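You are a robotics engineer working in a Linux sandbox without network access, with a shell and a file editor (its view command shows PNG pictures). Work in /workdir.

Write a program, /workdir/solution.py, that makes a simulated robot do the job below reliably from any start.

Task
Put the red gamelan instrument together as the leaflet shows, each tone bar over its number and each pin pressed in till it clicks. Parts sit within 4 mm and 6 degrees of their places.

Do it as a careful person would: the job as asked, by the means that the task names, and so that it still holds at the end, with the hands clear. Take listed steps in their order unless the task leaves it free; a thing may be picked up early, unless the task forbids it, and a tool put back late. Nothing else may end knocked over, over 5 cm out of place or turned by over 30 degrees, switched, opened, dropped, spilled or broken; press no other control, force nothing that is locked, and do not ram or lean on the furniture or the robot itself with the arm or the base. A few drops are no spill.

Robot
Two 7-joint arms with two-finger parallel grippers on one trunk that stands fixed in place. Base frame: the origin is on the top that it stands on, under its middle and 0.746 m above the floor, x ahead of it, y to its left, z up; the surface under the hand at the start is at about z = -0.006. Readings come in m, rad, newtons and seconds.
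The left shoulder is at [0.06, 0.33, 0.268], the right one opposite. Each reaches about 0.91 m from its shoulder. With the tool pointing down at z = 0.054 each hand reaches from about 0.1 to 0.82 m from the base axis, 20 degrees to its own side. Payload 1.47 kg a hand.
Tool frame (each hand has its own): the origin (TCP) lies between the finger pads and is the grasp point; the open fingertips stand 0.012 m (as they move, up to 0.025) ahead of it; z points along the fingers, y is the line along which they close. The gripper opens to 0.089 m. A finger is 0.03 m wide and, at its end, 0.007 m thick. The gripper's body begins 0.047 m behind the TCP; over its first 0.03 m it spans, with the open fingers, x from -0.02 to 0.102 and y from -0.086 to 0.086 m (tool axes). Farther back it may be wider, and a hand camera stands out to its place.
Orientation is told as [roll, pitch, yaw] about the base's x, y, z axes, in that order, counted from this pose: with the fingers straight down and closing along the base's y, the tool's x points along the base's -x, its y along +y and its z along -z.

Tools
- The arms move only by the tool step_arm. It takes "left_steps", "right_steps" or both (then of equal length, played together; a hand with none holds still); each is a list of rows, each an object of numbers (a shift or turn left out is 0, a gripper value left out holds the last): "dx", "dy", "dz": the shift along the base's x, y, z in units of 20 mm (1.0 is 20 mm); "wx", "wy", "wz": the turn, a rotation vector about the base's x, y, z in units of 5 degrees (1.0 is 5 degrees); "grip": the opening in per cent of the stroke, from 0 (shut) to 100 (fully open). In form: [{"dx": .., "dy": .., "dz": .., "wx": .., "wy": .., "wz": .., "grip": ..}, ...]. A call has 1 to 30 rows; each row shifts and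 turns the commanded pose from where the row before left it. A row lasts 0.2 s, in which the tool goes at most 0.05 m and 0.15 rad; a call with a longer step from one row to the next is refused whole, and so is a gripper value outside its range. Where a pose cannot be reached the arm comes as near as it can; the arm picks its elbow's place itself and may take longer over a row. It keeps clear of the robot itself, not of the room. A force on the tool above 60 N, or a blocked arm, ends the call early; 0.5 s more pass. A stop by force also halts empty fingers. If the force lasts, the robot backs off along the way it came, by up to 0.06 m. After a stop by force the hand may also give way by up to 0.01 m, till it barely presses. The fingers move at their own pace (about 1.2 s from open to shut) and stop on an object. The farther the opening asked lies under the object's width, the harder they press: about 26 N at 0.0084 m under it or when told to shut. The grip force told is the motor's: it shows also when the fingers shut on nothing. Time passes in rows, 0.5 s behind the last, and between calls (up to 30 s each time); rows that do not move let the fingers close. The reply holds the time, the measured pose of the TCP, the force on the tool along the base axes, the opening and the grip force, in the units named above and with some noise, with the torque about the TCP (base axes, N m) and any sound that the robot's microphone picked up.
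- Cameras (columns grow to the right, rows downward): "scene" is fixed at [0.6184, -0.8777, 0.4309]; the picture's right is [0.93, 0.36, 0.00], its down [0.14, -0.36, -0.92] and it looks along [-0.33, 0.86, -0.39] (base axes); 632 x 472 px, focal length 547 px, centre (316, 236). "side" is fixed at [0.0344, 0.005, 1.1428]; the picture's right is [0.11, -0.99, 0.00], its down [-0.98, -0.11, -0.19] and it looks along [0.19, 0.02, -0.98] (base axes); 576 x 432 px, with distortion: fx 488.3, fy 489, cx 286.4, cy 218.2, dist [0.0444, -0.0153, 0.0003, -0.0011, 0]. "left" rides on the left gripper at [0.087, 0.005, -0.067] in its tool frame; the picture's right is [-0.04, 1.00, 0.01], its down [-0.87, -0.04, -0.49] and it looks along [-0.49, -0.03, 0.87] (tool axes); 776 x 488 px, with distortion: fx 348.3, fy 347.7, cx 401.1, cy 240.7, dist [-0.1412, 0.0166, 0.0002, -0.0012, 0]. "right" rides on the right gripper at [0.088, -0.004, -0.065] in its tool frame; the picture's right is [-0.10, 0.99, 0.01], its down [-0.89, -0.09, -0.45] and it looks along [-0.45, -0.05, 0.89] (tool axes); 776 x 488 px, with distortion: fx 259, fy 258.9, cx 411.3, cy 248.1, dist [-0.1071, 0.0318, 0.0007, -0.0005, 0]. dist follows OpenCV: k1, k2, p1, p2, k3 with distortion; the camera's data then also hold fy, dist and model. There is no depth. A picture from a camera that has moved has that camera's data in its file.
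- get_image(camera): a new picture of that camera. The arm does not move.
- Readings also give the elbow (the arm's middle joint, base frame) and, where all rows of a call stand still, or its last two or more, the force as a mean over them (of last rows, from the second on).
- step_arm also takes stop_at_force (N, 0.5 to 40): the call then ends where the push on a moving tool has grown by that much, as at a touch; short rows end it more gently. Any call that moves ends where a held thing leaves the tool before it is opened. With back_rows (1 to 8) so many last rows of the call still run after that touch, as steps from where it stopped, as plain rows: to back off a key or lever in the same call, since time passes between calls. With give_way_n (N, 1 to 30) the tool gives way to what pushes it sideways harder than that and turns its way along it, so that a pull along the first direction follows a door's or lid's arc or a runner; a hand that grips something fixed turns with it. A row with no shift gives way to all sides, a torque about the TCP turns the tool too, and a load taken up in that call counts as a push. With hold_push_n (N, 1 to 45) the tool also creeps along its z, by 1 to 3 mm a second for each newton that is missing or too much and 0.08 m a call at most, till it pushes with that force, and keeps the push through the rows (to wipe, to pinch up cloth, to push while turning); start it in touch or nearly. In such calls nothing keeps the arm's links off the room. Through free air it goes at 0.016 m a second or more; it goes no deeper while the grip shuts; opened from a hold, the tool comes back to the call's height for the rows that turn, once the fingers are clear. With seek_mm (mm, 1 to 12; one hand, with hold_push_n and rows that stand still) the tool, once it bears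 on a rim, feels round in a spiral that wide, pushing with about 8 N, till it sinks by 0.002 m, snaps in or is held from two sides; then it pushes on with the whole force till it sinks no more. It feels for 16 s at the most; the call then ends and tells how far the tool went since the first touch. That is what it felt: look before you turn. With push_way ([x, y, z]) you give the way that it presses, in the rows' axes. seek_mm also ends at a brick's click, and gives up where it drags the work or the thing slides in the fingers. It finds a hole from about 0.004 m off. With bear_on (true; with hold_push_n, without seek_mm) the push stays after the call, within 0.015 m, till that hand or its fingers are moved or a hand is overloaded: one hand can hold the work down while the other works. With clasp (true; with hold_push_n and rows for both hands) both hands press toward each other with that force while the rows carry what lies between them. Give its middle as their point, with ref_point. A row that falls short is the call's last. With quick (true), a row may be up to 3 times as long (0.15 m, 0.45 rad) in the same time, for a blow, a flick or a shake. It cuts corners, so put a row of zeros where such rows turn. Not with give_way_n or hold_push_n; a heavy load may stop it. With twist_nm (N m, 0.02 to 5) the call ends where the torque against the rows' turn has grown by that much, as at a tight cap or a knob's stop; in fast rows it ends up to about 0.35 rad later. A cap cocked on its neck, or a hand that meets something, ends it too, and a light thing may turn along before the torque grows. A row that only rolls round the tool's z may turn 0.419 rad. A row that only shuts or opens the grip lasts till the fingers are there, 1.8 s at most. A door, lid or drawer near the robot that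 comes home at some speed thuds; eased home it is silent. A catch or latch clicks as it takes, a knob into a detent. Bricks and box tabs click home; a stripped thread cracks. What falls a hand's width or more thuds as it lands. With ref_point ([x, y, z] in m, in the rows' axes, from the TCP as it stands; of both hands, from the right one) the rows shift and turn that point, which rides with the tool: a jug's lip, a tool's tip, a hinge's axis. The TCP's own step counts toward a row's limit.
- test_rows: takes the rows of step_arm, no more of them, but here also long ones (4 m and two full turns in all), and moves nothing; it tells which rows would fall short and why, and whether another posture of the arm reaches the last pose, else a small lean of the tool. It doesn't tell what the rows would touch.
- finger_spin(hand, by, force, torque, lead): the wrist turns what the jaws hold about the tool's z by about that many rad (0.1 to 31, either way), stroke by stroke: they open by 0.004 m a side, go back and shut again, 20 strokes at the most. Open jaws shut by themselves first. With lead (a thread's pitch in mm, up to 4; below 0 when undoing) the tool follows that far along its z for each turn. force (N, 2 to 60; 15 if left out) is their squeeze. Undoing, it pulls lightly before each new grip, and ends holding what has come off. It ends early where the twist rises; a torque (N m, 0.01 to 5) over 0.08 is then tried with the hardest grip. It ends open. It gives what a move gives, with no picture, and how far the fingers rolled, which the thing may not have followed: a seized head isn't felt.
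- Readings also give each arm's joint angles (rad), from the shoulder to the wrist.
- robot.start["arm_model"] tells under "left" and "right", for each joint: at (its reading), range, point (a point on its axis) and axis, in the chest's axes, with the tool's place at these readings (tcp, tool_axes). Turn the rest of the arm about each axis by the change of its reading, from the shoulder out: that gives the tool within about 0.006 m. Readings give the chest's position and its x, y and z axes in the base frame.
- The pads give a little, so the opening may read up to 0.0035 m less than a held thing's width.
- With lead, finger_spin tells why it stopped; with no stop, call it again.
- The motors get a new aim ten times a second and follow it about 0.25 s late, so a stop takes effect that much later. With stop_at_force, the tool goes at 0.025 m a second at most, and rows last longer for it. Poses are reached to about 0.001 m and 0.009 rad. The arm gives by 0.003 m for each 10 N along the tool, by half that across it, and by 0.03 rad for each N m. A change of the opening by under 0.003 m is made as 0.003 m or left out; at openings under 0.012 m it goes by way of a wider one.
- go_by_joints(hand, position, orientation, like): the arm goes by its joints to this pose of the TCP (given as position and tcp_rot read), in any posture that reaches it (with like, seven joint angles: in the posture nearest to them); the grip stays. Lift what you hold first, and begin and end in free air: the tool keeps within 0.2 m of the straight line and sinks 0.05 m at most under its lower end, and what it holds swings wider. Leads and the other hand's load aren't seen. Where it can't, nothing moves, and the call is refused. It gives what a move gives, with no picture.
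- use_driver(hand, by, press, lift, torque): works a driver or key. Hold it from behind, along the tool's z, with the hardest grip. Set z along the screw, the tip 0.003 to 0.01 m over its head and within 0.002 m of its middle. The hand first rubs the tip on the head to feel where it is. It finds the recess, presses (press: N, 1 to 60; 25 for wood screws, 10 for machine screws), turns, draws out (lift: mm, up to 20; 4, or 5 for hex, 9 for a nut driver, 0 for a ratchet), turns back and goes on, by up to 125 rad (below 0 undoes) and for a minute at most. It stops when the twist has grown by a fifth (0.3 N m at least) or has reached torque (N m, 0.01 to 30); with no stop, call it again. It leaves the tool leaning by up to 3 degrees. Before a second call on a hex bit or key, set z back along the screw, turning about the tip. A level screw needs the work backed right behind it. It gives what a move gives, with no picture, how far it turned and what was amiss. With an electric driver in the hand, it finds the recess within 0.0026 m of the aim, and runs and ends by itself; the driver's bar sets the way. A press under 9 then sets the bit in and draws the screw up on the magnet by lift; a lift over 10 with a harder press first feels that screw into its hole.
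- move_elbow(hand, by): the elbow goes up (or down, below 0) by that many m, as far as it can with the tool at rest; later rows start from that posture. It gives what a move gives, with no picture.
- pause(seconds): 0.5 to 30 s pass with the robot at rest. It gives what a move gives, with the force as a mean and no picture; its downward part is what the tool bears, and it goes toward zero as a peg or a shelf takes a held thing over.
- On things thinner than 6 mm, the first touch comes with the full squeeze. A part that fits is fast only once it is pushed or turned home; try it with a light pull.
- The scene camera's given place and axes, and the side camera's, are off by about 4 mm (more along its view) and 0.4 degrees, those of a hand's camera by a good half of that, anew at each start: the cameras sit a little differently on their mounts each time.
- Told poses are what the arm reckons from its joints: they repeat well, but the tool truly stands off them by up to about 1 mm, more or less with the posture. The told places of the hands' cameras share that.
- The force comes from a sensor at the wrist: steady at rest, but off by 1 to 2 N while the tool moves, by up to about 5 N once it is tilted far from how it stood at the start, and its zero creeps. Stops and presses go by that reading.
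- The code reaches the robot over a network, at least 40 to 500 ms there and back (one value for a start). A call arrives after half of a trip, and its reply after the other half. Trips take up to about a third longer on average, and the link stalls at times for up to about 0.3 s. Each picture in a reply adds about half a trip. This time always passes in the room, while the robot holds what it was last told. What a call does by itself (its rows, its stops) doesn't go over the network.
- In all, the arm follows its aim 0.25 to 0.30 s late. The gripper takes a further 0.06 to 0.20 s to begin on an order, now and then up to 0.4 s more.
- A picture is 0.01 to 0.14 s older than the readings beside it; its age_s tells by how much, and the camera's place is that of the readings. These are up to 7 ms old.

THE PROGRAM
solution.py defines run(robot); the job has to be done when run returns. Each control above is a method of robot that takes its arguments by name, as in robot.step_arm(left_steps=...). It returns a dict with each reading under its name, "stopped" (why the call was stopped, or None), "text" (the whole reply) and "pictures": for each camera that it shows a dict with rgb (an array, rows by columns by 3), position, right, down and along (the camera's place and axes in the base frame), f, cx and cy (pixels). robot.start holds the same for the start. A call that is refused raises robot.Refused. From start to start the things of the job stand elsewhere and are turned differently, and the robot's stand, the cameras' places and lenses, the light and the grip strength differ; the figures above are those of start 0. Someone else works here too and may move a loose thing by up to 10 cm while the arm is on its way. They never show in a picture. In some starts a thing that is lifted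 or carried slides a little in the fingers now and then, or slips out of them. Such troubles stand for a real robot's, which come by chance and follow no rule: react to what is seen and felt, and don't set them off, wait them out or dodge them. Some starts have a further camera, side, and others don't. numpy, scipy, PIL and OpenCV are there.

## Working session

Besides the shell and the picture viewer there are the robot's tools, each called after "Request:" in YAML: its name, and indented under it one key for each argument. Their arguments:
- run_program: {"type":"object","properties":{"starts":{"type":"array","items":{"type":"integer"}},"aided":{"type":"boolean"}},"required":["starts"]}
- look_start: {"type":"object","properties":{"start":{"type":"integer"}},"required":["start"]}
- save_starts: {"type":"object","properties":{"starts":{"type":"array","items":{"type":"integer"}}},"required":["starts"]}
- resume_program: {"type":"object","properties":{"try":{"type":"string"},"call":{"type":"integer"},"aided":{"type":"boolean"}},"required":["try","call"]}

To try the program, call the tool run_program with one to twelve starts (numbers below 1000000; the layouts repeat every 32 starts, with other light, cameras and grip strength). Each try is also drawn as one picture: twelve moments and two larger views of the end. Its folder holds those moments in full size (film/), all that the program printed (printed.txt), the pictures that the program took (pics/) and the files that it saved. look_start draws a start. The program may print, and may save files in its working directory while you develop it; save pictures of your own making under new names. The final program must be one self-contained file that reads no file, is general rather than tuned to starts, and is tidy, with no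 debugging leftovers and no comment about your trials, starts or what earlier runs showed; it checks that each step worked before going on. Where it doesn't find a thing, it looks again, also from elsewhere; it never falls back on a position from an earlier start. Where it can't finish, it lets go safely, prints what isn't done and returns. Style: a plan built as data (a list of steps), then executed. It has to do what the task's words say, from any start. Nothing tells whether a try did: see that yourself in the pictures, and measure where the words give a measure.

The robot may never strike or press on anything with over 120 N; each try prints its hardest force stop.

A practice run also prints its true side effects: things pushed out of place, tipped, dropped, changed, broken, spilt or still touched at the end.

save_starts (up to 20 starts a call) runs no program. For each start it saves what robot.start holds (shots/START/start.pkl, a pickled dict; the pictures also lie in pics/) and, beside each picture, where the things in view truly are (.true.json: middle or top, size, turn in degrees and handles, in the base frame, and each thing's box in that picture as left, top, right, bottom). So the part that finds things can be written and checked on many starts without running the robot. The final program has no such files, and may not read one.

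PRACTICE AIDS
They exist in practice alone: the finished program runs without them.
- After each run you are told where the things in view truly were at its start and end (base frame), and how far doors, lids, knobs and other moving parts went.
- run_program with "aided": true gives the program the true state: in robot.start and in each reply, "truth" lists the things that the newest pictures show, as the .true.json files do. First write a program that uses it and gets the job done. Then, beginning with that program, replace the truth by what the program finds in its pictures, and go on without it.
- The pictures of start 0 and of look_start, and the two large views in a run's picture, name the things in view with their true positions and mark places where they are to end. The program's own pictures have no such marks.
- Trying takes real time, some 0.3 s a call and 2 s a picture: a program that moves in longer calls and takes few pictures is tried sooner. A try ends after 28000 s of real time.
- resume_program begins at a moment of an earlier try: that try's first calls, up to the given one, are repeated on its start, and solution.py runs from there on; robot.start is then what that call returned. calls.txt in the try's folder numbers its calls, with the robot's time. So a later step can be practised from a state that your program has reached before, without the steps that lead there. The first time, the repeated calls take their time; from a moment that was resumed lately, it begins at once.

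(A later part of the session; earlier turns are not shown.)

```bash
cd /workdir && cat src/40_kinds.py
```

```text
# --------------------------------------------------------------------------
# The kinds of parts: how they look, lie and are held. Each has its length along y.
# --------------------------------------------------------------------------

UPRIGHT, HALF_TURN = turn(EX, np.pi / 2), pose(turn(EZ, np.pi))
LEVEL = np.array([1, 1, 0, 0, 0, 1])
FIT, PASS, SHIFT = range(3)
GRASP = np.dtype([("use", int), ("tool", float, (4, 4)), ("width", float), ("cost", float)])
BLACK = Paint((-0.5, -1.2, -1.1), (0, -0.33, -0.12), (1.25, 0.17, 0.3))
STEEL = Paint((2.0, -1.7, 2.2), (1.25, -0.28, -0.1), (FAR, 0.12, 0.32))
GOLD = Paint((1.2, 1.8, -1.0), (1.25, -0.15, 0.2), (FAR, 0.48, FAR))
HOLE = Paint((-1.0, -1.0, 0.5))
JADE = Paint((-1.8, 6.0, -4.2), (0, -FAR, 0.22), (FAR, -0.3, FAR))
CURL = Paint((3.0, 0, 0), (1.25, -0.45, 0.25), (FAR, 0.15, FAR))
WOOD = Paint((2.0, 0, -1.2), (1.15, -0.05, 0.33), (FAR, 0.4, FAR))
BROWN = Paint((3.0, -4.8, 1.4), (1.05, 0.27, 0.2), (1.65, 0.75, FAR), middling=True)


def spun_points(profile, step):
    """Points on the body that the half profile (radius, y) sweeps about y."""
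    rim = np.unique(outline(profile, step, closed=False).reshape(-1, 3), axis=0)
    return carry(pose(turn(EY, around(8))), rim).reshape(-1, 3)


def drawn_points(segments, half, layers):
    """Points on the body that is the outline drawn out along z."""
    rim = segments[:, 0]
    face = np.concatenate([rim, rim.mean(0) + 0.66 * (rim - rim.mean(0)), rim.mean(0) + 0.33 * (rim - rim.mean(0))])
    return np.concatenate([face + z * EZ for z in np.linspace(-half, half, layers)])


def both_sides(profile, step, paint, depth, bulge):
    """The two pieces of a round shape that a half profile gives; seen aslant, its ends bulge."""
    right = outline(profile, step, closed=False)
    return [(side, paint, depth, bulge * np.sqrt(np.max(side[..., 0] ** 2) - side[..., 0] ** 2), True)
            for side in (right, right[::-1, ::-1] * [-1, 1, 1])]


def spots(view, paint, size, z, wanted):
    """Where, at height z, the picture shows spots of that paint and size; the clearest first."""
    sigma = max(0.35 * size * view.focal[0] / (view.eye[2] - z), 1.0)
    value = view.log @ paint.tint.astype(np.float32)
    response = cv2.GaussianBlur(value, (0, 0), 0.6 * sigma) - cv2.GaussianBlur(value, (0, 0), 1.6 * sigma)
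    response = cv2.GaussianBlur(np.clip(response, 0, 0.8) * paint.suits(view.log), (0, 0), 0.6 * sigma)
    peaks = (response == ndimage.maximum_filter(response, int(2 * sigma + 4))) & (response > 0.06)
    points = view.at_height(np.argwhere(peaks)[:, ::-1], z)
    keep = wanted(points) & view.sees(points)
    return top_few(points[keep], response[peaks][keep], 40)


class Part:
    """A part as it was last seen."""

    def __init__(self, kind, frame, score=1.0, views=()):
        self.kind, self.frame, self.score, self.views = kind, frame, score, views

    @property
    def points(self):
        return carry(self.frame, self.kind.points)

    @property
    def corners(self):
        return carry(self.frame, box(*zip(self.kind.points.min(0), self.kind.points.max(0))))

    @property
    def centre(self):
        return carry(self.frame, self.kind.shape.centre)


def clearest(parts):
    return max(parts, key=lambda part: part.score)


class Kind:
    """What all kinds share: a clue leads to poses, which are tried against several views.

    A clue is (paint, size, poses about the spot); heights are those that a spot may have. A match
    that scores enough is worth a closer look; one that scores sure is believed.
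    A grasp is of use to FIT the part, to PASS it to the other hand, or just to SHIFT it.
    """
    view_count, view_spread, heart, spins, shift_cost = 4, 0.1, np.zeros(3), pose()[None], 8

    def __init__(self, scale):
        self.scale, self.family = scale, [self]

    def pinches(self, use, y, depth, x=(0,), roll=(0,), yaw=(0,), tilt=(0,), slide=(0,), toll=0):
        """Grasps that come from +z and close along x, but for these mm and degrees; first values are best."""
        lists = y, depth, x, roll, yaw, tilt, slide
        y, depth, x, roll, yaw, tilt, slide = values = np.array(combos(*lists), float)
        cost = toll + np.array([0.03, 0.25, 0.03, 0, 0.003, 0.005, 0.06]) @ np.abs(values - values[:, :1])
        rot = turn(EY, roll * DEGREE) @ turn(EZ, yaw * DEGREE) @ turn(EX, tilt * DEGREE) @ axes(-EZ, EY)
        tips = pose(rot, np.c_[x, y, 0 * x] * MM * self.scale) @ pose(at=np.c_[slide, 0 * x, depth] * MM * self.scale)
        tips = np.concatenate([tips, tips @ HALF_TURN])
        local = carry(inv(tips), self.points)
        between_pads = (np.abs(local[..., 0]) < FINGER_HALF + 0.0015) & (local[..., 2] < 0.002)
        low, high = local[..., 1].min(1, where=between_pads, initial=FAR), local[..., 1].max(1, where=between_pads, initial=-FAR)
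        grasps = np.zeros(len(tips), GRASP)
        grasps["use"], grasps["cost"], grasps["width"] = use, np.tile(cost, 2), np.clip(high - low, 0, STROKE)
        grasps["tool"] = tips @ pose(at=np.c_[0 * low, (low + high) / 2, -tip_reach(grasps["width"])])
        return grasps[(high > low) & (high - low < STROKE - 0.01)]

    def guesses(self, views, table_z, wanted):
        """For each spot, the poses that suit its own picture best, at each height that it may have."""
        heights = table_z + self.scale * np.array(self.heights)
        for view, (paint, size, rests) in itertools.product(views, self.clues):
            for spot in spots(view, paint, size, heights[0], wanted):
                frames = shifted(rests, spot)
                scores = self.rough.match([view], frames, self.slack)
                if scores.max() > 0.6 * self.enough:
                    ways = (heights - heights[0])[:, None] * (view.eye - spot) / (view.eye - spot)[2]
                    yield shifted(top_few(frames, scores, 4)[:, None], ways).reshape(-1, 4, 4)

    def find(self, views, table_z, wanted, tries, others=(), again=()):
        """The parts in the wanted region, besides those others; some may have been found again already."""
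        leads, found, kept = [], [*others, *again], list(others)
        for frames in self.guesses(views, table_z, wanted):
            near = best_views(views, carry(frames[0], self.shape.middles), self.view_count)
            above = carry(frames, self.shape.middles)[..., 2].min(1) > table_z - 0.005
            scores = self.rough.match(near, frames, self.slack) * above
            leads.append((scores.max(), top_few(frames, scores, 3), near))
        for _, frames, near in sorted(leads, key=lambda lead: -lead[0]):
            rivals = [part.score for part in found if near and self.same(frames[0], part.frame, near)]
            if near and len(found) < tries + len(others) + len(again) and len(rivals) < 2 and max(rivals, default=0) < 0.65:
                found.append(self.polish(near, frames))
        found = [part.kind.settle(part, table_z) for part in found[len(others):] if part.score > self.enough]
        for part in sorted(found, key=lambda part: -part.score):
            rests = -0.005 < part.points[:, 2].min() - table_z < 0.09
            if rests and not any(self.same(part.frame, other.frame, part.views) for other in kept):
                kept.append(part)
        return kept[len(others):]

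    def settle(self, part, table_z):
        """The part laid level and, if it is about that low, on the table, provided that its pictures agree."""
        upward = np.abs(part.frame[2, :3]) == np.abs(part.frame[2, :3]).max()
        up = part.frame[:3, :3] @ (upward * np.sign(part.frame[2, :3]))
        frame = pose(turn(unit(np.cross(up, EZ)), np.arccos(min(up[2], 1))), part.centre) @ shifted(part.frame, -part.centre)
        gap = carry(frame, self.points)[:, 2].min() - table_z
        lies = abs(gap) < 0.007
        spread = np.r_[np.where(upward & lies, 1e-5, 0.003), np.where(upward, 0.1, 1e-5)]
        frame, _ = self.shape.fit(part.views, shifted(frame, -gap * lies * EZ), spread)
        score = self.shape.match(part.views, frame, 0.002)
        agrees = score > part.score - (0.1 if lies or up[2] > 0.99 else 0.02)
        return Part(self, frame, max(score, part.score), part.views) if agrees else part

    def seen_near(self, views, frame):
        """Where the views show a part that should have this pose, slid on the level; None if they don't."""
        frames, _ = self.shape.climb(views, np.array([frame] * 3), np.geomspace(0.008, 0.002, 8), LEVEL)
        upward = np.abs(frame[2, :3]) > 0.7
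        spread = np.r_[np.where(upward, 0.0003, 0.001), np.where(upward, 0.02, 0.003)]
        fits = [self.shape.fit(views, start, spread, (6, 4, 3, 2)) for start in (frame, *frames)]
        seen, share = max(fits, key=lambda fit: fit[1] + 0.15 * (fit is fits[0]))
        return seen if share > 0.4 else None

    def sits(self, views, seat):
        seen = self.seen_near(views, seat)
        return seen is not None and norm(carry(seen - seat, self.points)).max() < 0.0045

    def shows(self, view, frame):
        """Whether this one close view shows the part in about that pose."""
        fitted, share = self.shape.fit([view], frame, [0.0003] * 3 + [0.003] * 3, (6, 4, 3))
        return share > 0.35 or self.shape.match([view], np.array([fitted, frame]), 0.003).max() > 0.3

    def polish(self, views, frames):
        frames, scores = self.shape.climb(views, frames, np.geomspace(1.2 * self.slack, 0.002, 7))
        frame, _ = self.shape.fit(views, frames[scores.argmax()], [0.003] * 3 + [0.1] * 3, (3, 2, 2))
        if self.shape.is_round:
            frame = pose(axes(frame[:3, 1], EZ + 1e-6)[:, [1, 2, 0]], frame[:3, 3])
        return Part(self, frame, self.shape.match(views, frame, 0.002), views)

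    def same(self, a, b, views):
        """Whether the two poses cover each other in so many views that they are one thing."""
        a, b = carry(a, self.heart), carry(b, self.heart)
        return np.mean([norm(np.cross(a - b, unit(a - view.eye))) < self.apart for view in views]) > 0.4


class Bar(Kind):
    """The frame lies in the middle; the number reads with +y as its top."""
    heights = (0.025, 0.004, 0.045, 0.063)
    slack, enough, sure, apart = 0.004, 0.35, 0.55, 0.025
    NUMBERS = [[(-5, 7), (1, 11), (1, -10), (-5, -10), (7, -10)],
               [(-6, 7), (-2, 10.5), (3, 10), (6, 6), (4, 1), (-4, -6), (-6, -10), (7, -10)],
               [(-6, 7), (-1, 10.5), (5, 8), (5, 3), (-1, 0.5), (6, -3), (6, -7), (0, -10), (-6, -7)],
               [(8, -5), (-8, -5), (3, 11), (3.5, -11)],
               [(6, 10.5), (-4, 10.5), (-5, 1), (1, 3), (6, 0), (6, -6), (0, -10), (-6, -7)],
               [(5, 8), (0, 10.5), (-5, 6), (-6, -3), (-2, -10), (4, -9), (6, -4), (3, 2), (-5, 0)],
               [(-7, 10.5), (6, 10.5), (0, -1), (-2, -11)]]

    def __init__(self, scale, index, family):
        self.name, self.scale, self.family = f"tone bar {index + 1}", scale, family
        self.hole_y, half = scale * BAR_HOLE_Y[index], BAR_HOLE_Y[index] + 0.026
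        side, end = (outline(line, 0.013, closed=False) for line in ([(0.019, -half), (0.019, half)], [(-0.019, -half), (0.019, -half)]))
        pieces = [(side, GOLD, 0.008, 0.004, False), (end, GOLD, 0.008, 0.004, False),
                  (circle(0.004, 6) - BAR_HOLE_Y[index] * EY, HOLE, 0.004, 0.004, False)]
        pieces += [(segments * [-1, -1, 1], *rest) for segments, *rest in pieces]
        self.shape, self.rough = Shape(pieces, scale), Shape(pieces[:4], scale)
        self.points = scale * drawn_points(rectangle(0.019, half, 0.004), 0.004, 2)
        self.clues = [(HOLE, 0.008, pose(turn(EZ, around(72))) @ pose(at=self.hole_y * EY))]
        self.number = scale * (outline(np.array(self.NUMBERS[index]) * MM, MM, closed=False).mean(1) + 0.004 * EZ)
        self.grasps = np.concatenate(
            [self.pinches(use, y=(0, -11, 11, -22, 22, -33, 33, -44, 44), depth=(4.5, 3)) for use in (FIT, SHIFT)]
            + [self.pinches(use, y=side * np.array([10, 0, 20, -10]), depth=(depth, depth - 1.5), tilt=[side * tilt], toll=4)
               for use in (FIT, SHIFT) for side in (1, -1) for tilt, depth in ((15, 0.5), (28, -3), (40, -6.5))]
            + [self.pinches(SHIFT, y=(-42, 42), depth=[6], roll=(-15, 15, -25, 25), tilt=(0, -15, 15, -30, 30), toll=6)])

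    def polish(self, views, frames):
        """Tells the bars apart by their length, counted from the hole that gave the clue."""
        frame = top_few(*self.rough.climb(views, frames, [self.slack] * 3), 1)[0]
        trials = [(bar, frame @ pose(at=(bar.hole_y - self.hole_y) * EY)) for bar in self.family]
        trials.sort(key=lambda trial: -trial[0].shape.match(views, trial[1], self.slack))
        part = clearest([Kind.polish(bar, views, frame[None]) for bar, frame in trials[:3]])
        part.frame = max((part.frame, part.frame @ HALF_TURN), key=lambda f: part.kind.ink(views, f))
        return part

    def ink(self, views, frame):
        """How much ink lies along the strokes of the number."""
        strokes = carry(frame, self.number)
        return -sum(view.colour(strokes)[:, :2].mean() for view in views if view.sees(frame[:3, 3]))


class Pin(Kind):
    """The frame lies in the middle of the head; the shaft points along -y."""
    name = "pin"
    heights = (0.0075, 0.018, 0.03, 0.042, 0.063, 0.075, 0.095)
    slack, enough, sure, apart = 0.003, 0.35, 0.58, 0.009
    spins, shift_cost = pose(turn(EY, around(24))), 5.5
    HEAD = np.array([(2.5, -8), (6, -8), (7.5, -8), (7.5, 4), (6.6, 5.2), (4.5, 8), (0, 8)]) * MM
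    SHAFT = np.array([(0.6, -42), (2.5, -37), (2.5, -8)]) * MM

    def __init__(self, scale):
        super().__init__(scale)
        dark = 0.9 * self.HEAD
        pieces = [*both_sides(dark[:4], 0.004, BLACK, 0.005, 1.06), *both_sides(dark[3:], 0.006, BLACK, 0.005, 0.95),
                  *both_sides(self.SHAFT, 0.006, STEEL, 0.0025, 0)]
        self.shape = self.rough = Shape(pieces, scale, True, 0.3, STEEL)
        self.points = scale * spun_points(np.concatenate([self.SHAFT, self.HEAD[1:]]), 0.003)
        lying = pose(turn(EZ, around(48)))
        leaning = [pose(turn(EZ, around(count)) @ turn(EX, slope * DEGREE)) for count, slope in ((24, -40), (16, 35), (12, 65), (1, 90), (1, -90))]
        self.clues = [(BLACK, 0.015, np.concatenate([lying, *leaning])),
                      (STEEL, 0.005, np.concatenate([lying @ pose(at=y * EY) for y in np.arange(0.012, 0.04, 0.005)]))]
        slides = 0, -5, 5, -10, 10, -13, 13, -17, 17
        self.grasps = np.concatenate([
            *(self.pinches(FIT, y=[0], depth=[5.5 - abs(tilt) / 30], roll=range(0, 180, 15), tilt=[tilt - 90],
                           slide=[0.3 * tilt], toll=abs(tilt) / 60) for tilt in (0, 15, -15, 30, -30)),
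            self.pinches(PASS, y=(-28, -33, -39, -44), depth=(6.5, 4.5, 3), roll=(0, -10, 10, -20, 20, -30, 30), tilt=(0, -12, 12, 25)),
            self.pinches(SHIFT, y=[-2], depth=(6, 4, 2.5), roll=(0, -14, 14), tilt=(0, -15, 15, -30, 30, -42, 42, -60), slide=slides),
            self.pinches(SHIFT, y=[-8], depth=(6, 4, 2.5), roll=(0, -14, 14, -26, 26), yaw=(20, -20, 45, -45), slide=slides, toll=0.3),
            self.pinches(SHIFT, y=[-17], depth=(6, 4, 2.5), roll=(0, -14, 14, -26, 26, -38, 38), yaw=(90, 75, 105), slide=slides[:7], toll=1)])

    def sits(self, views, seat):
        """A pin need not be pressed home yet."""
        frames, scores = self.shape.climb(views, shifted(seat, box([0], [0], (0, 0.007, 0.014))), [0.002] * 4)
        return scores.max() > self.enough and norm(frames[scores.argmax(), :3, 3] - seat[:3, 3]) < PIN_ENGAGED * self.scale


class Scroll(Kind):
    """The frame lies in the middle of the shoulder; the tenon points along -y, the head leans to -x."""
    name = "scroll"
    heights, view_count, heart = (0.035, 0.021, 0.05, 0.065), 6, np.array([-0.01, 0.034, 0])
    slack, enough, sure, apart, view_spread = 0.006, 0.23, 0.42, 0.03, 0.16
    BODY = np.array([(14, 0), (14, 19), (5.5, 34), (4, 40), (3, 56), (-1, 63), (-10, 70.5), (-16, 71.5),
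                     (-26, 69.5), (-31, 67), (-37, 56), (-39, 47), (-34, 28), (-21, 13), (-16.5, 0)]) * MM
    TENON = np.array([(-8.8, -1), (-8.8, -18), (-6.8, -22), (6.8, -22), (8.8, -18), (8.8, -1)]) * MM

    def __init__(self, scale):
        super().__init__(scale)
        angle = np.linspace(1, 11.35 ** 1.6, 18) ** (1 / 1.6)
        curl = (2.55 + angle[:, None] * 5 / np.pi) * heading(angle)[:, :2] + (-18.7, 50.6)
        line = outline(np.concatenate([curl, [(-1.2, 5)]]) * MM, 0.009, closed=False)
        edge = 0.0009 * unit(np.cross(line[:, 1] - line[:, 0], EZ))[:, None]
        self.shape = self.rough = Shape([(outline(self.BODY, 0.009, closed=False), JADE, 0.008, 0.02, True),
                            (outline(self.TENON, 0.006), WOOD, 0.006, 0.0137, True),
                            (np.concatenate([line + edge, (line - edge)[:, ::-1]]), CURL, 0.0009, 0.02, False)], scale, False, 1, WOOD)
        self.points = scale * np.concatenate([drawn_points(outline(self.BODY, 0.004), 0.02, 9),
                                              drawn_points(outline(self.TENON, 0.004), 0.0137, 6)])
        tips = np.concatenate([turn(EX, np.array([0, np.pi])), [UPRIGHT], turn(EY, np.array([1, -1]) * np.pi / 2)])
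        rests = pose((turn(EZ, around(24))[:, None] @ tips).reshape(-1, 3, 3))
        self.clues = [(JADE, 0.05, rests @ pose(at=-self.heart))]
        self.grasps = np.concatenate([
            self.pinches(FIT, x=[-12], y=[55], depth=(12, 7), roll=[90], tilt=(-90, -72, -108, -55, -125)),
            self.pinches(PASS, y=(-20, -24), depth=(12, 7, 2), roll=(0, 90, 180, 270), tilt=(0, 15, 30)),
            self.pinches(PASS, y=[-27], depth=(4, 0), roll=(0, 90, 180, 270), tilt=[-20], toll=1.5),
            self.pinches(SHIFT, x=[-15], y=(48, 56), depth=(8, 0), roll=(0, 180, 20, 160, 200, 340),
                         yaw=(0, -30, 30, -60, 60), tilt=(0, -20, 20, -38, 38)),
            self.pinches(SHIFT, x=[-12], y=(38, 50), depth=(4, -4), roll=[90], tilt=range(-180, 180, 20))])
        self.grasps = self.grasps[(self.grasps["use"] != PASS) | (self.grasps["width"] < 0.028 * scale)]

    def shows(self, view, frame):
        """Seen edge on, a scroll has little outline to go by; then its colour tells."""
        points = carry(frame, self.points[self.points[:, 1] > 0.005] * 0.85 + 0.15 * self.heart)
        return super().shows(view, frame) or np.mean(JADE.suits(view.colour(points)) + ~view.sees(points) > 0.5) > 0.6

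    def polish(self, views, frames):
        """A scroll may lean any way, and looks much alike when turned round: all turns are tried, twice."""
        turns = np.concatenate([self.clues[0][2], pose(Rotation.random(500, 0).as_matrix()) @ pose(at=-self.heart)])
        hits = [super().polish(views, frames)]
        for _ in range(2):
            if self.enough < clearest(hits).score < 0.7:
                frames = shifted(turns, carry(clearest(hits).frame, self.heart))
                frames = top_few(frames, self.shape.match(views, frames, self.slack), 16)
                frames = top_few(*self.shape.climb(views, frames, [self.slack] * 4), 3)
                hits += [Kind.polish(self, views, frame[None]) for frame in frames]
        return clearest(hits)


class Mallet(Kind):
    """The frame lies in the middle; the head is at +y."""
    name = "mallet"
    heights = (0.022, 0.017, 0.028, 0.036)
    slack, enough, sure, apart, spins = 0.005, 0.35, 0.5, 0.05, pose(turn(EY, around(36)))
    HANDLE = np.array([(0, -90), (6.5, -89), (6.5, 65)]) * MM
    HEAD = np.array([(6.5, 65), (12, 65), (17.5, 73), (17.5, 82), (12, 90), (0, 90)]) * MM

    def __init__(self, scale):
        super().__init__(scale)
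        self.shape = self.rough = Shape(both_sides(self.HANDLE, 0.014, BROWN, 0.005, 1)
                           + both_sides(self.HEAD, 0.007, WOOD, 0.008, 0.75), scale, True)
        self.points = scale * spun_points(np.concatenate([self.HANDLE, self.HEAD[1:]]), 0.004)
        self.clues = [(WOOD, 0.028, pose(turn(EZ, around(90))) @ pose(at=-0.0775 * scale * EY))]
        self.grasps = np.concatenate([self.pinches(FIT, y=(14, 8, 2), depth=(7, 5), roll=(0, -10, 10, -20, 20)),
                                      self.pinches(SHIFT, y=(30, 44, 0, -25), depth=(6, 4), roll=(0, -20, 20, -35, 35),
                                                   tilt=(0, -20, 20, -35, 35))])

    def sits(self, views, seat):
        """The cradles leave the mallet free lengthwise, so that is measured closely."""
        part = self.polish(views, seat[None])
        miss = carry(part.frame - seat, box([0], (-0.04, 0.04), [0]))
        return part.score > self.enough and norm(miss).max() < 0.005 and abs(miss[0] @ seat[:3, 1]) < 0.0023
```

```bash
cd /workdir && cat src/50_room.py src/60_body.py
```

```text
# --------------------------------------------------------------------------
# The room
# --------------------------------------------------------------------------

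WIDE = (30, 20, 14, 10, 6, 3)


def level_poses(xs, ys, z, degrees):
    x, y, yaw = combos(xs, ys, degrees)
    return pose(turn(EZ, yaw * DEGREE), np.c_[x, y, np.full_like(x, z)])


def locate(shape, views, frames, width):
    """The best of these poses of a large thing, slid on the level to where it matches."""
    frames = top_few(frames, shape.match(views[:3], frames, width), 5)
    frames, scores = shape.climb(views, frames, np.geomspace(width, 0.006, 12), LEVEL)
    if scores.max() < 0.25:
        raise Setback("the table, the trough or the leaflet is not in sight")
    return frames[scores.argmax()]


def trace(shape, views, frame, spread, reaches):
    """The frame, shifted, turned on the level and scaled to fit the edges; and their share."""
    def moved(params):
        return pose(turn(EZ, params[3]) @ frame[:3, :3] * (1 + params[4]), frame[:3, 3] + params[:3])

    params, share = fit_edges(views, lambda params, _: carry(moved(params), shape.segments), shape.paint.tint, spread, reaches)
    return moved(params), share


class Room:
    """The furniture, and the trough with what is fitted to it. Till they are measured, narrow bounds hold."""

    def __init__(self):
        self.trough, self.table, self.page, self.scale, self.table_z = None, None, None, 1.0, 0.0
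        self.space = Solid(box((-0.7, 0.64), (-0.8, 0.52), (-1, 2)))
        self.leaflet = Solid(np.concatenate([box((0.46, 1), (-1, 1), [0]), box((0.62, 1), (-1, 1), [0.29])]))
        self.camera_fixes, self.fitted = {}, {}

    @property
    def ceiling(self):
        """Nothing on the table but the leaflet reaches this high."""
        return self.table_z + 0.135 * self.scale

    @property
    def seated(self):
        return [Part(step.kind, self.place(step.seat)) for step in self.fitted.values()]

    @property
    def fixtures(self):
        return [self.leaflet] + [Solid(carry(self.trough, self.scale * corners)) for corners in trough_boxes()]

    @property
    def screens(self):
        """The solids that hide things from the cameras, once these are calibrated."""
        tops = [Solid(np.concatenate([part.corners, part.corners + 0.003 * EZ])) for part in self.seated]
        return self.fixtures[:2] + tops if self.camera_fixes else []

    def gap(self, balls):
        return (np.minimum(-self.space.distance(balls[..., :3]), self.leaflet.distance(balls[..., :3])) - balls[..., 3]).min(-1)

    def on_table(self, points, margin=0.0):
        return (np.abs(carry(inv(self.table), points)[..., :2]) < np.array(TABLE_HALF) - margin).all(-1)

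    def find_trough(self, views):
        frames = level_poses(np.arange(0.2, 0.46, 0.025), np.arange(-0.33, 0.34, 0.03), 0.05, np.arange(-122, -57, 8))
        rough = locate(TROUGH_TOP, views, frames, 0.025)
        scales, x, z = combos(np.arange(0.88, 1.13, 0.02), np.arange(-0.028, 0.029, 0.004), (-0.007, 0, 0.007))
        frames = rough @ pose(at=np.c_[x, 0 * x, z])
        best = TROUGH.match(views, frames @ pose(scales[:, None, None] * np.eye(3)), 0.005).argmax()
        self.trough, self.scale = frames[best], scales[best]
        self.fit_trough(views)

    def fit_trough(self, views):
        """Fits the trough's place and size together with how each hand camera truly sits."""
        def model(params, view):
            fix = nudge(params[5:].reshape(2, 6)[HANDS.index(view.camera)])
            trough = self.trough @ pose(turn(EZ, params[3]) * (self.scale + params[4]), params[:3])
            return carry(view.frame @ inv(view.frame @ fix) @ trough, TROUGH.segments)

        spread = np.r_[0.01, 0.01, 0.01, 0.03, 0.03, np.tile([0.002, 0.002, 0.003, 0.005, 0.005, 0.005], 2)]
        params, share = fit_edges([v for v in views if v.camera in HANDS], model, TROUGH.paint.tint, spread, (8, 6, 4, 3, 2, 2))
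        if share < 0.6:
            raise Setback("the trough does not show clearly")
        self.trough, self.scale = self.trough @ pose(turn(EZ, params[3]), params[:3]), self.scale + params[4]
        self.table_z = self.trough[2, 3] - TROUGH_HEIGHT * self.scale
        return nudge(params[5:].reshape(2, 6))

    def calibrate(self, views):
        """Finds each hand camera's true seat and, from the leaflet's white, its colour cast."""
        paper = carry(self.page, box(np.linspace(-0.19, 0.19, 20), np.linspace(0.01, 0.21, 10), [0.003]))
        for hand, fix in zip(HANDS, self.fit_trough(views)):
            own = [view for view in views if view.camera == hand]
            whites = np.concatenate([view.colour(paper[view.sees(paper)]) for view in own] + [np.ones((1, 3))])
            self.camera_fixes[hand] = fix, np.exp(PAPER - np.median(whites - whites.mean(1, keepdims=True), 0))
            for view in own:
                view.correct(*self.camera_fixes[hand])

    def find_furniture(self, views):
        """The table, whose far edge and left end have walls near them, and the leaflet on its easel."""
        near = np.arange(-0.09, 0.1, 0.03)
        frames = level_poses(self.trough[0, 3] + near, self.trough[1, 3] + near, self.table_z, np.arange(-12, 13, 3))
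        self.table, _ = trace(TABLE, views, locate(TABLE, views, frames, 0.04), (0.03, 0.03, 1e-5, 0.02, 1e-5), WIDE)
        self.space = Solid(carry(self.table, box((-1.1, TABLE_HALF[0] - 0.005), (-0.95, TABLE_HALF[1] + 0.08), (-1, 2))))
        feet = level_poses(np.arange(-0.2, 0.21, 0.02), np.arange(0.15, 0.36, 0.012), -0.05 * self.scale, np.arange(-16, 17, 4))
        frames = np.concatenate([self.trough @ feet @ pose(size * turn(EX, LEAFLET_SLOPE)) for size in (0.98, 1.06)])
        self.page, _ = trace(LEAFLET, views, locate(LEAFLET, views, frames, 0.025), (0.01, 0.01, 0.002, 0.02, 0.05), WIDE)
        face = carry(self.page, LEAFLET.segments[:, 0])
        back = face - 0.02 * unit(self.page[:3, 2] * [1, 1, 0])
        self.leaflet = Solid(np.concatenate([face, back, face - 0.02 * self.page[:3, 1], back * [1, 1, 0] - 0.02 * EZ]))

    def place(self, frame):
        """A pose that is told in the trough's frame at scale 1, in the room."""
        return self.trough @ pose(frame[:3, :3], self.scale * frame[:3, 3])

    def follow_trough(self, views, reach=0.0):
        """Takes the trough to be where these views show it: about where it was, or within reach of that."""
        size, height = pose(self.scale * np.eye(3)), self.table_z + TROUGH_HEIGHT * self.scale
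        frame = shifted(self.trough, (height - self.trough[2, 3]) * EZ) @ size
        if reach:
            near = np.arange(-reach, reach, 0.02)
            frame = locate(TROUGH_TOP, views, frame @ level_poses(near, near, 0, range(-30, 31, 6)), 0.02)
            frame, _ = trace(TROUGH, views, frame, (0.01, 0.01, 1e-5, 0.03, 1e-5), WIDE[2:])
        seen, share = trace(TROUGH, views, frame, (0.002, 0.002, 0.001, 0.005, 1e-5), (8, 5, 3, 2))
        if share < 0.4:
            raise Setback("the trough is not where it was")
        self.trough = seen @ inv(size)


def clutter_heights(views, cells, table_z, levels, part):
    """How high wood or brass may stand on each cell: up to where some view looks past both it and the part."""
    points = cells[..., None, :] + (table_z + levels)[:, None] * EZ
    blocked = np.ones(points.shape[:-1], bool)
    for view in views:
        unsure, cover = points[blocked], np.zeros(view.size[::-1], np.float32)
        cover[tuple(np.clip(view.project(part.points).round().astype(int), 0, view.size - 1).T[::-1])] = 1
        cover = ndimage.grey_closing(cover, int(0.014 * view.focal[0] / norm(part.centre - view.eye)) + 1)
        warmth = cover + view.log @ np.float32(RED - (GREEN + BLUE) / 2)
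        blocked[blocked] = ~view.sees(unsure) | (pick(warmth, view.project(unsure)) > 0.12)
        blocked = np.logical_and.accumulate(blocked, -1)
    return np.append(-FAR, levels + 0.003)[blocked.sum(-1)]


class Clutter:
    """The wooden stands and blocks round a part, as a field of distances. A bar lies above its rack."""
    CELL, HALF, TOP = 0.0025, 0.12, 0.1

    def __init__(self, room, part, fresh_views, old_views):
        self.origin = np.append(part.centre[:2] - self.HALF, room.table_z)
        steps, levels = np.arange(0, 2 * self.HALF, self.CELL), np.arange(0.006, 0.062, 0.004)
        cells = box(steps + self.origin[0], steps + self.origin[1], [0]).reshape(len(steps), len(steps), 3)
        fresh, old = (clutter_heights(views, cells, room.table_z, levels, part) for views in (fresh_views, old_views))
        heights = np.minimum(fresh, np.maximum(old, 0.032))
        own = ndimage.binary_fill_holes(KDTree(part.points[:, :2]).query(cells[..., :2])[0] < 0.004)
        trough = np.any([solid.distance(cells) < 0.003 for solid in room.fixtures[:2]], 0)
        heights[own | trough | isinstance(part.kind, Bar)] = -FAR
        full = heights[..., None] > np.arange(0, self.TOP, self.CELL)
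        full[0, 0, 0] = True
        outside, inside = ndimage.distance_transform_edt(~full), ndimage.distance_transform_edt(full)
        self.field = self.CELL * np.where(full, 0.5 - inside, outside - 0.5)

    def distance(self, points):
        return ndimage.map_coordinates(self.field, np.moveaxis((points - self.origin) / self.CELL, -1, 0), order=1, cval=FAR)


# --------------------------------------------------------------------------
# Moving and looking
# --------------------------------------------------------------------------

NOWHERE, EMPTY = np.array([[FAR, FAR, FAR, 0]]), 0.0015


class Body:
    """The robot's controls. Moves through free air are checked against the room and the robot."""

    def __init__(self, robot, room):
        self.robot, self.room, self.now, self.heard = robot, room, robot.start, ""
        self.arms = {hand: Arm(hand, robot.start) for hand in HANDS}
        self.loads, self.random = dict.fromkeys(HANDS), np.random.default_rng(0)
        self.mounts = {hand: inv(self.tool(hand)) @ self.look(hand).frame for hand in HANDS}

    def call(self, control, **arguments):
        widths = {hand: self.opening(hand) for hand, load in self.loads.items() if load}
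        try:
            self.now = getattr(self.robot, control)(**arguments)
        except self.robot.Refused as refusal:
            raise NoWay(f"{control} was refused: {refusal}") from refusal
        self.heard += self.now.get("heard") or ""
        for hand, width in widths.items():
            if self.opening(hand) < max(0.7 * width, EMPTY) or f"({hand} hand): the held thing left" in (self.now["stopped"] or ""):
                raise Slip(f"the {self.loads[hand].kind.name} slipped")

    def tool(self, hand):
        rot = Rotation.from_euler("xyz", self.now[f"{hand}_tcp_rot"]).as_matrix()
        return pose(rot @ TOOL_DOWN, self.now[f"{hand}_position"])

    def joints(self, hand):
        return np.array(self.now[f"{hand}_joint angles"])

    def opening(self, hand):
        return np.clip(self.now[f"{hand}_gripper_width"], 0, STROKE)

    def force(self, hand):
        return np.array(self.now[f"{hand}_contact_force"])

    def bulk(self, hand, q=None):
        """Balls round the arm's links, the hand and its load."""
        q = self.joints(hand)[None] if q is None else q
        balls, load = hand_balls(self.opening(hand)), self.loads[hand]
        if load:
            balls = np.concatenate([balls, np.c_[load.corners, np.full(8, MM)]])
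        return np.concatenate([self.arms[hand].link_balls(q), place_balls(self.arms[hand].chain(q)[0], balls)], 1)

    def gap(self, hand, q, low=False):
        """How clear the postures are of all but the other arm; low leaves out the fingers and the clutter."""
        balls = self.bulk(hand, q)
        floating = balls[:, :13] if low else balls
        if low:
            balls = np.concatenate([balls[:, :13], balls[:, 19:27]], 1)
        own = np.minimum(ball_gap(balls[:, 12:], self.arms[hand].column), ball_gap(balls[:, 12:], balls[:, :5]))
        return np.min([self.room.gap(balls), (floating[..., 2] - floating[..., 3]).min(1) - self.room.ceiling,
                       ball_gap(balls, np.concatenate([MAST, self.arms[OTHER[hand]].berth])), own - (0.008 if low else 0.015)], 0)

    def reach(self, hand, stages, low=False):
        """Postures for ways that pass through the stages' poses, and which ways are good."""
        q, good = self.arms[hand].solve(stages[0])
        good &= self.gap(hand, q) > 0.004
        postures = [q]
        for goals in stages[1:]:
            q = q.copy()
            if good.any():
                q[good], fine = self.arms[hand].solve(goals[good], q[good])
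                good[good] = fine & (self.gap(hand, q[good], low) > 0.002) & (np.abs(q - postures[-1])[good].max(1) < 1.3)
            postures.append(q)
        return np.stack(postures, 1), good

    def effort(self, hand, postures):
        return np.abs(postures[:, 0] - self.joints(hand)).max(1) + 0.5 * np.abs(postures[:, :, 4]).max(1)

    def hover(self, tools, load=None):
        """The tool poses, raised till the hand and its load are over the clutter."""
        balls = place_balls(tools, hand_balls(STROKE))
        lowest = np.minimum((balls[..., 2] - balls[..., 3]).min(-1), tools[..., 2, 3] - 0.033)
        if load:
            lowest = np.minimum(lowest, carry(tools, load.corners)[..., 2].min(-1))
        return shifted(tools, np.maximum(self.room.ceiling + 0.016 - lowest, 0)[..., None] * EZ)

    def leg_is_free(self, hand, starts, ends, mind_other):
        """For each leg: whether the joints can go straight, as go_by_joints asks, no nearer to things than its ends."""
        q = np.linspace(starts, ends, 21, axis=1)
        flat = q.reshape(-1, 7)
        gaps = self.gap(hand, flat)
        if mind_other:
            gaps = np.minimum(gaps, ball_gap(self.bulk(hand, flat), self.bulk(OTHER[hand])) - 0.05)
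        gaps, way = gaps.reshape(q.shape[:2]), self.arms[hand].chain(flat)[0][:, :3, 3].reshape(len(q), -1, 3)
        return ((gaps.min(1) > np.minimum(gaps[:, [0, -1]].min(1) - 0.002, 0.002))
                & (way[..., 2].min(1) > way[:, [0, -1], 2].min(1) - 0.04)
                & (norm(way - np.linspace(way[:, 0], way[:, -1], 21, axis=1)).max(1) < 0.17))

    def route(self, hand, goal, mind_other):
        """Postures that lead to the goal, by way of up to two others."""
        start, arm = self.joints(hand), self.arms[hand]
        if self.leg_is_free(hand, start[None], goal[None], mind_other)[0]:
            return [goal]
        for spread, count in itertools.product((0.15, 0.3, 0.5, 0.8), (1, 2)):
            vias = np.linspace(start, goal, count + 2)[1:-1] if count == 1 else np.array([start, goal])
            vias = vias + spread * (self.random.normal(size=(30, count, 7)) * [1, 1, 0, 1, 0.7, 0.7, 1] - [0, 1, 0, 0, 0, 0, 0])
            vias = np.clip(vias, arm.range[:, 0] + 0.15, arm.range[:, 1] - 0.15)
            ways = np.concatenate([np.tile(start, (30, 1, 1)), vias, np.tile(goal, (30, 1, 1))], 1)
            flat = vias.reshape(-1, 7)
            clear = (self.gap(hand, flat) > 0.02) & (flat[:, 3] > 0.75) & (np.abs(flat[:, 5]) > 0.35)
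            if mind_other:
                clear &= ball_gap(self.bulk(hand, flat), self.bulk(OTHER[hand])) > 0.07
            ways = ways[clear.reshape(30, count).all(1)]
            for leg in range(count + 1):
                if len(ways):
                    ways = ways[self.leg_is_free(hand, ways[:, leg], ways[:, leg + 1], mind_other)]
            if len(ways):
                return list(ways[np.abs(np.diff(ways, axis=1)).max(2).sum(1).argmin(), 1:])
        raise NoWay(f"the {hand} arm finds no free way")

    def follow(self, hand, route):
        for q in route:
            tool = self.arms[hand].chain(q[None])[0][0]
            self.call("go_by_joints", hand=hand, position=tool[:3, 3].tolist(), like=q.tolist(),
                      orientation=Rotation.from_matrix(tool[:3, :3] @ TOOL_DOWN).as_euler("xyz").tolist())
            if self.now["stopped"]:
                raise Setback(f"the {hand} arm was stopped: {self.now['stopped']}")

    def park(self, hand, clear_of=NOWHERE, sight=NOWHERE):
        """Folds the arm away over its own foot, clear of these balls and, if it can, of the line of sight."""
        arm = self.arms[hand]
        radius, angle, z = combos((0.22, 0.3), np.arange(-30, 151, 15) * DEGREE, (0.36, 0.56))
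        places = arm.shoulder * [1, 1, 0] + radius[:, None] * heading(angle * np.sign(arm.shoulder[1])) + z[:, None] * EZ
        q, _ = arm.solve(pose(TOOL_DOWN, places))
        q[:, 6] = np.clip(self.joints(hand)[6], -2, 2)
        gaps = np.minimum(ball_gap(self.bulk(hand, q), clear_of), ball_gap(self.bulk(hand, q), self.bulk(OTHER[hand])))
        costs = (np.abs(angle - 0.7) + 2 * radius - z - 20 * np.minimum(gaps, 0.1) + FAR * (self.gap(hand, q) < 0.02)
                 - 8 * np.minimum(ball_gap(self.bulk(hand, q)[:, 8:], sight), 0.05))
        self.rise(hand)
        for goal in top_few(q[gaps > 0.015], -costs[gaps > 0.015], 8):
            with suppress(NoWay):
                return self.follow(hand, self.route(hand, goal, True))
        raise NoWay(f"the {hand} arm cannot get out of the way")

    def travel(self, hand, postures, sight=NOWHERE):
        """Goes to the first posture, with the other arm out of the way of all of them and of the line of sight."""
        self.rise(hand)
        route = self.route(hand, postures[0], False)
        stops = np.array([self.joints(hand), *route, *postures[1:]])
        balls = self.bulk(hand, np.linspace(stops[:-1], stops[1:], 12).reshape(-1, 7)).reshape(-1, 4)
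        other = self.bulk(OTHER[hand])[0]
        if ball_gap(other, balls) < 0.075 or ball_gap(other[8:], sight) < 0:
            self.park(OTHER[hand], balls, sight)
        self.follow(hand, route)

    def step(self, hand, twist, speed, **options):
        """Shifts and turns the tool's aim evenly; tells why it was stopped, if it was."""
        count = int(np.clip(np.ceil(max(norm(twist[:3]) / (0.2 * speed), norm(twist[3:]) / 0.11)), 1, 30))
        row = dict(zip(("dx", "dy", "dz", "wx", "wy", "wz"), (twist / np.repeat([0.02, 5 * DEGREE], 3) / count).tolist()))
        self.call("step_arm", **{f"{hand}_steps": [row] * count}, **options)
        return self.now["stopped"]

    def glide(self, hand, goal, speed=0.15, **options):
        return self.step(hand, twist_between(self.tool(hand), goal), speed, **options)

    def move(self, hand, goal, speed=0.15, **options):
        """A glide that has to get through."""
        if self.glide(hand, goal, speed, **options):
            raise Setback(f"the {hand} hand was stopped: {self.now['stopped']}")

    def rise(self, hand):
        tool = self.tool(hand)
        goal = self.hover(tool, self.loads[hand])
        if goal[2, 3] > tool[2, 3] + 0.008:
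            self.move(hand, goal)

    def grip(self, hand, opening):
        if abs(self.opening(hand) - opening) > 0.001:
            self.call("step_arm", **{f"{hand}_steps": [{"grip": float(np.clip(100 * opening / STROKE, 0, 100))}]})
        return self.opening(hand)

    def look(self, camera):
        """A new picture, with the robot, the trough and the leaflet marked as standing in its way."""
        solids, balls = list(self.room.screens), [MAST]
        for hand, arm in self.arms.items():
            solids += [Solid(carry(self.tool(hand), corners)) for corners in hand_boxes(self.opening(hand), 0.002)]
            bulk = self.bulk(hand)[0]
            balls += [arm.column, bulk[:13]] + [bulk[19:27]] * (hand != camera)
        view = View(camera, self.robot.get_image(camera=camera)["pictures"][camera], solids, np.concatenate(balls))
        if camera in self.room.camera_fixes:
            view.correct(*self.room.camera_fixes[camera])
        return view

    def sweep(self, hands, target, offsets):
        """Pictures of the target from places near these offsets from it, by the hand that gets there best."""
        dx, dy, dz, roll = combos((0, -0.05, 0.05, -0.11, 0.11), (0, -0.06, 0.06, -0.13, 0.13), (0, 0.06), around(12))
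        aside, options = np.c_[dx, dy, dz], []
        for hand in hands:
            eyes = target + np.array(offsets)[:, None] + aside
            tools = pose(axes(target - eyes, heading(roll)) @ turn(EX, -0.17), eyes) @ inv(self.mounts[hand])
            postures, good = self.reach(hand, tools)
            costs = (self.effort(hand, postures) + 40 * norm(aside) + self.random.random(len(good)) * 0.4
                     + 10 * max(norm((target - self.arms[hand].shoulder)[:2]), 0.45))
            options += [(costs[k], hand, postures[k], tools[:, k]) for k in top_few(np.flatnonzero(good), -costs[good], 2)]
        for _, hand, postures, tools in sorted(options, key=lambda option: option[0]):
            with suppress(NoWay):
                self.travel(hand, postures, np.linspace([*target, 0.12], [*(target + np.mean(offsets, 0)), 0.07], 5))
                views = [self.look(hand)]
                for tool in tools[1:]:
                    self.move(hand, tool)
                    views.append(self.look(hand))
                return views
        raise NoWay("no camera gets a view of the place")
```

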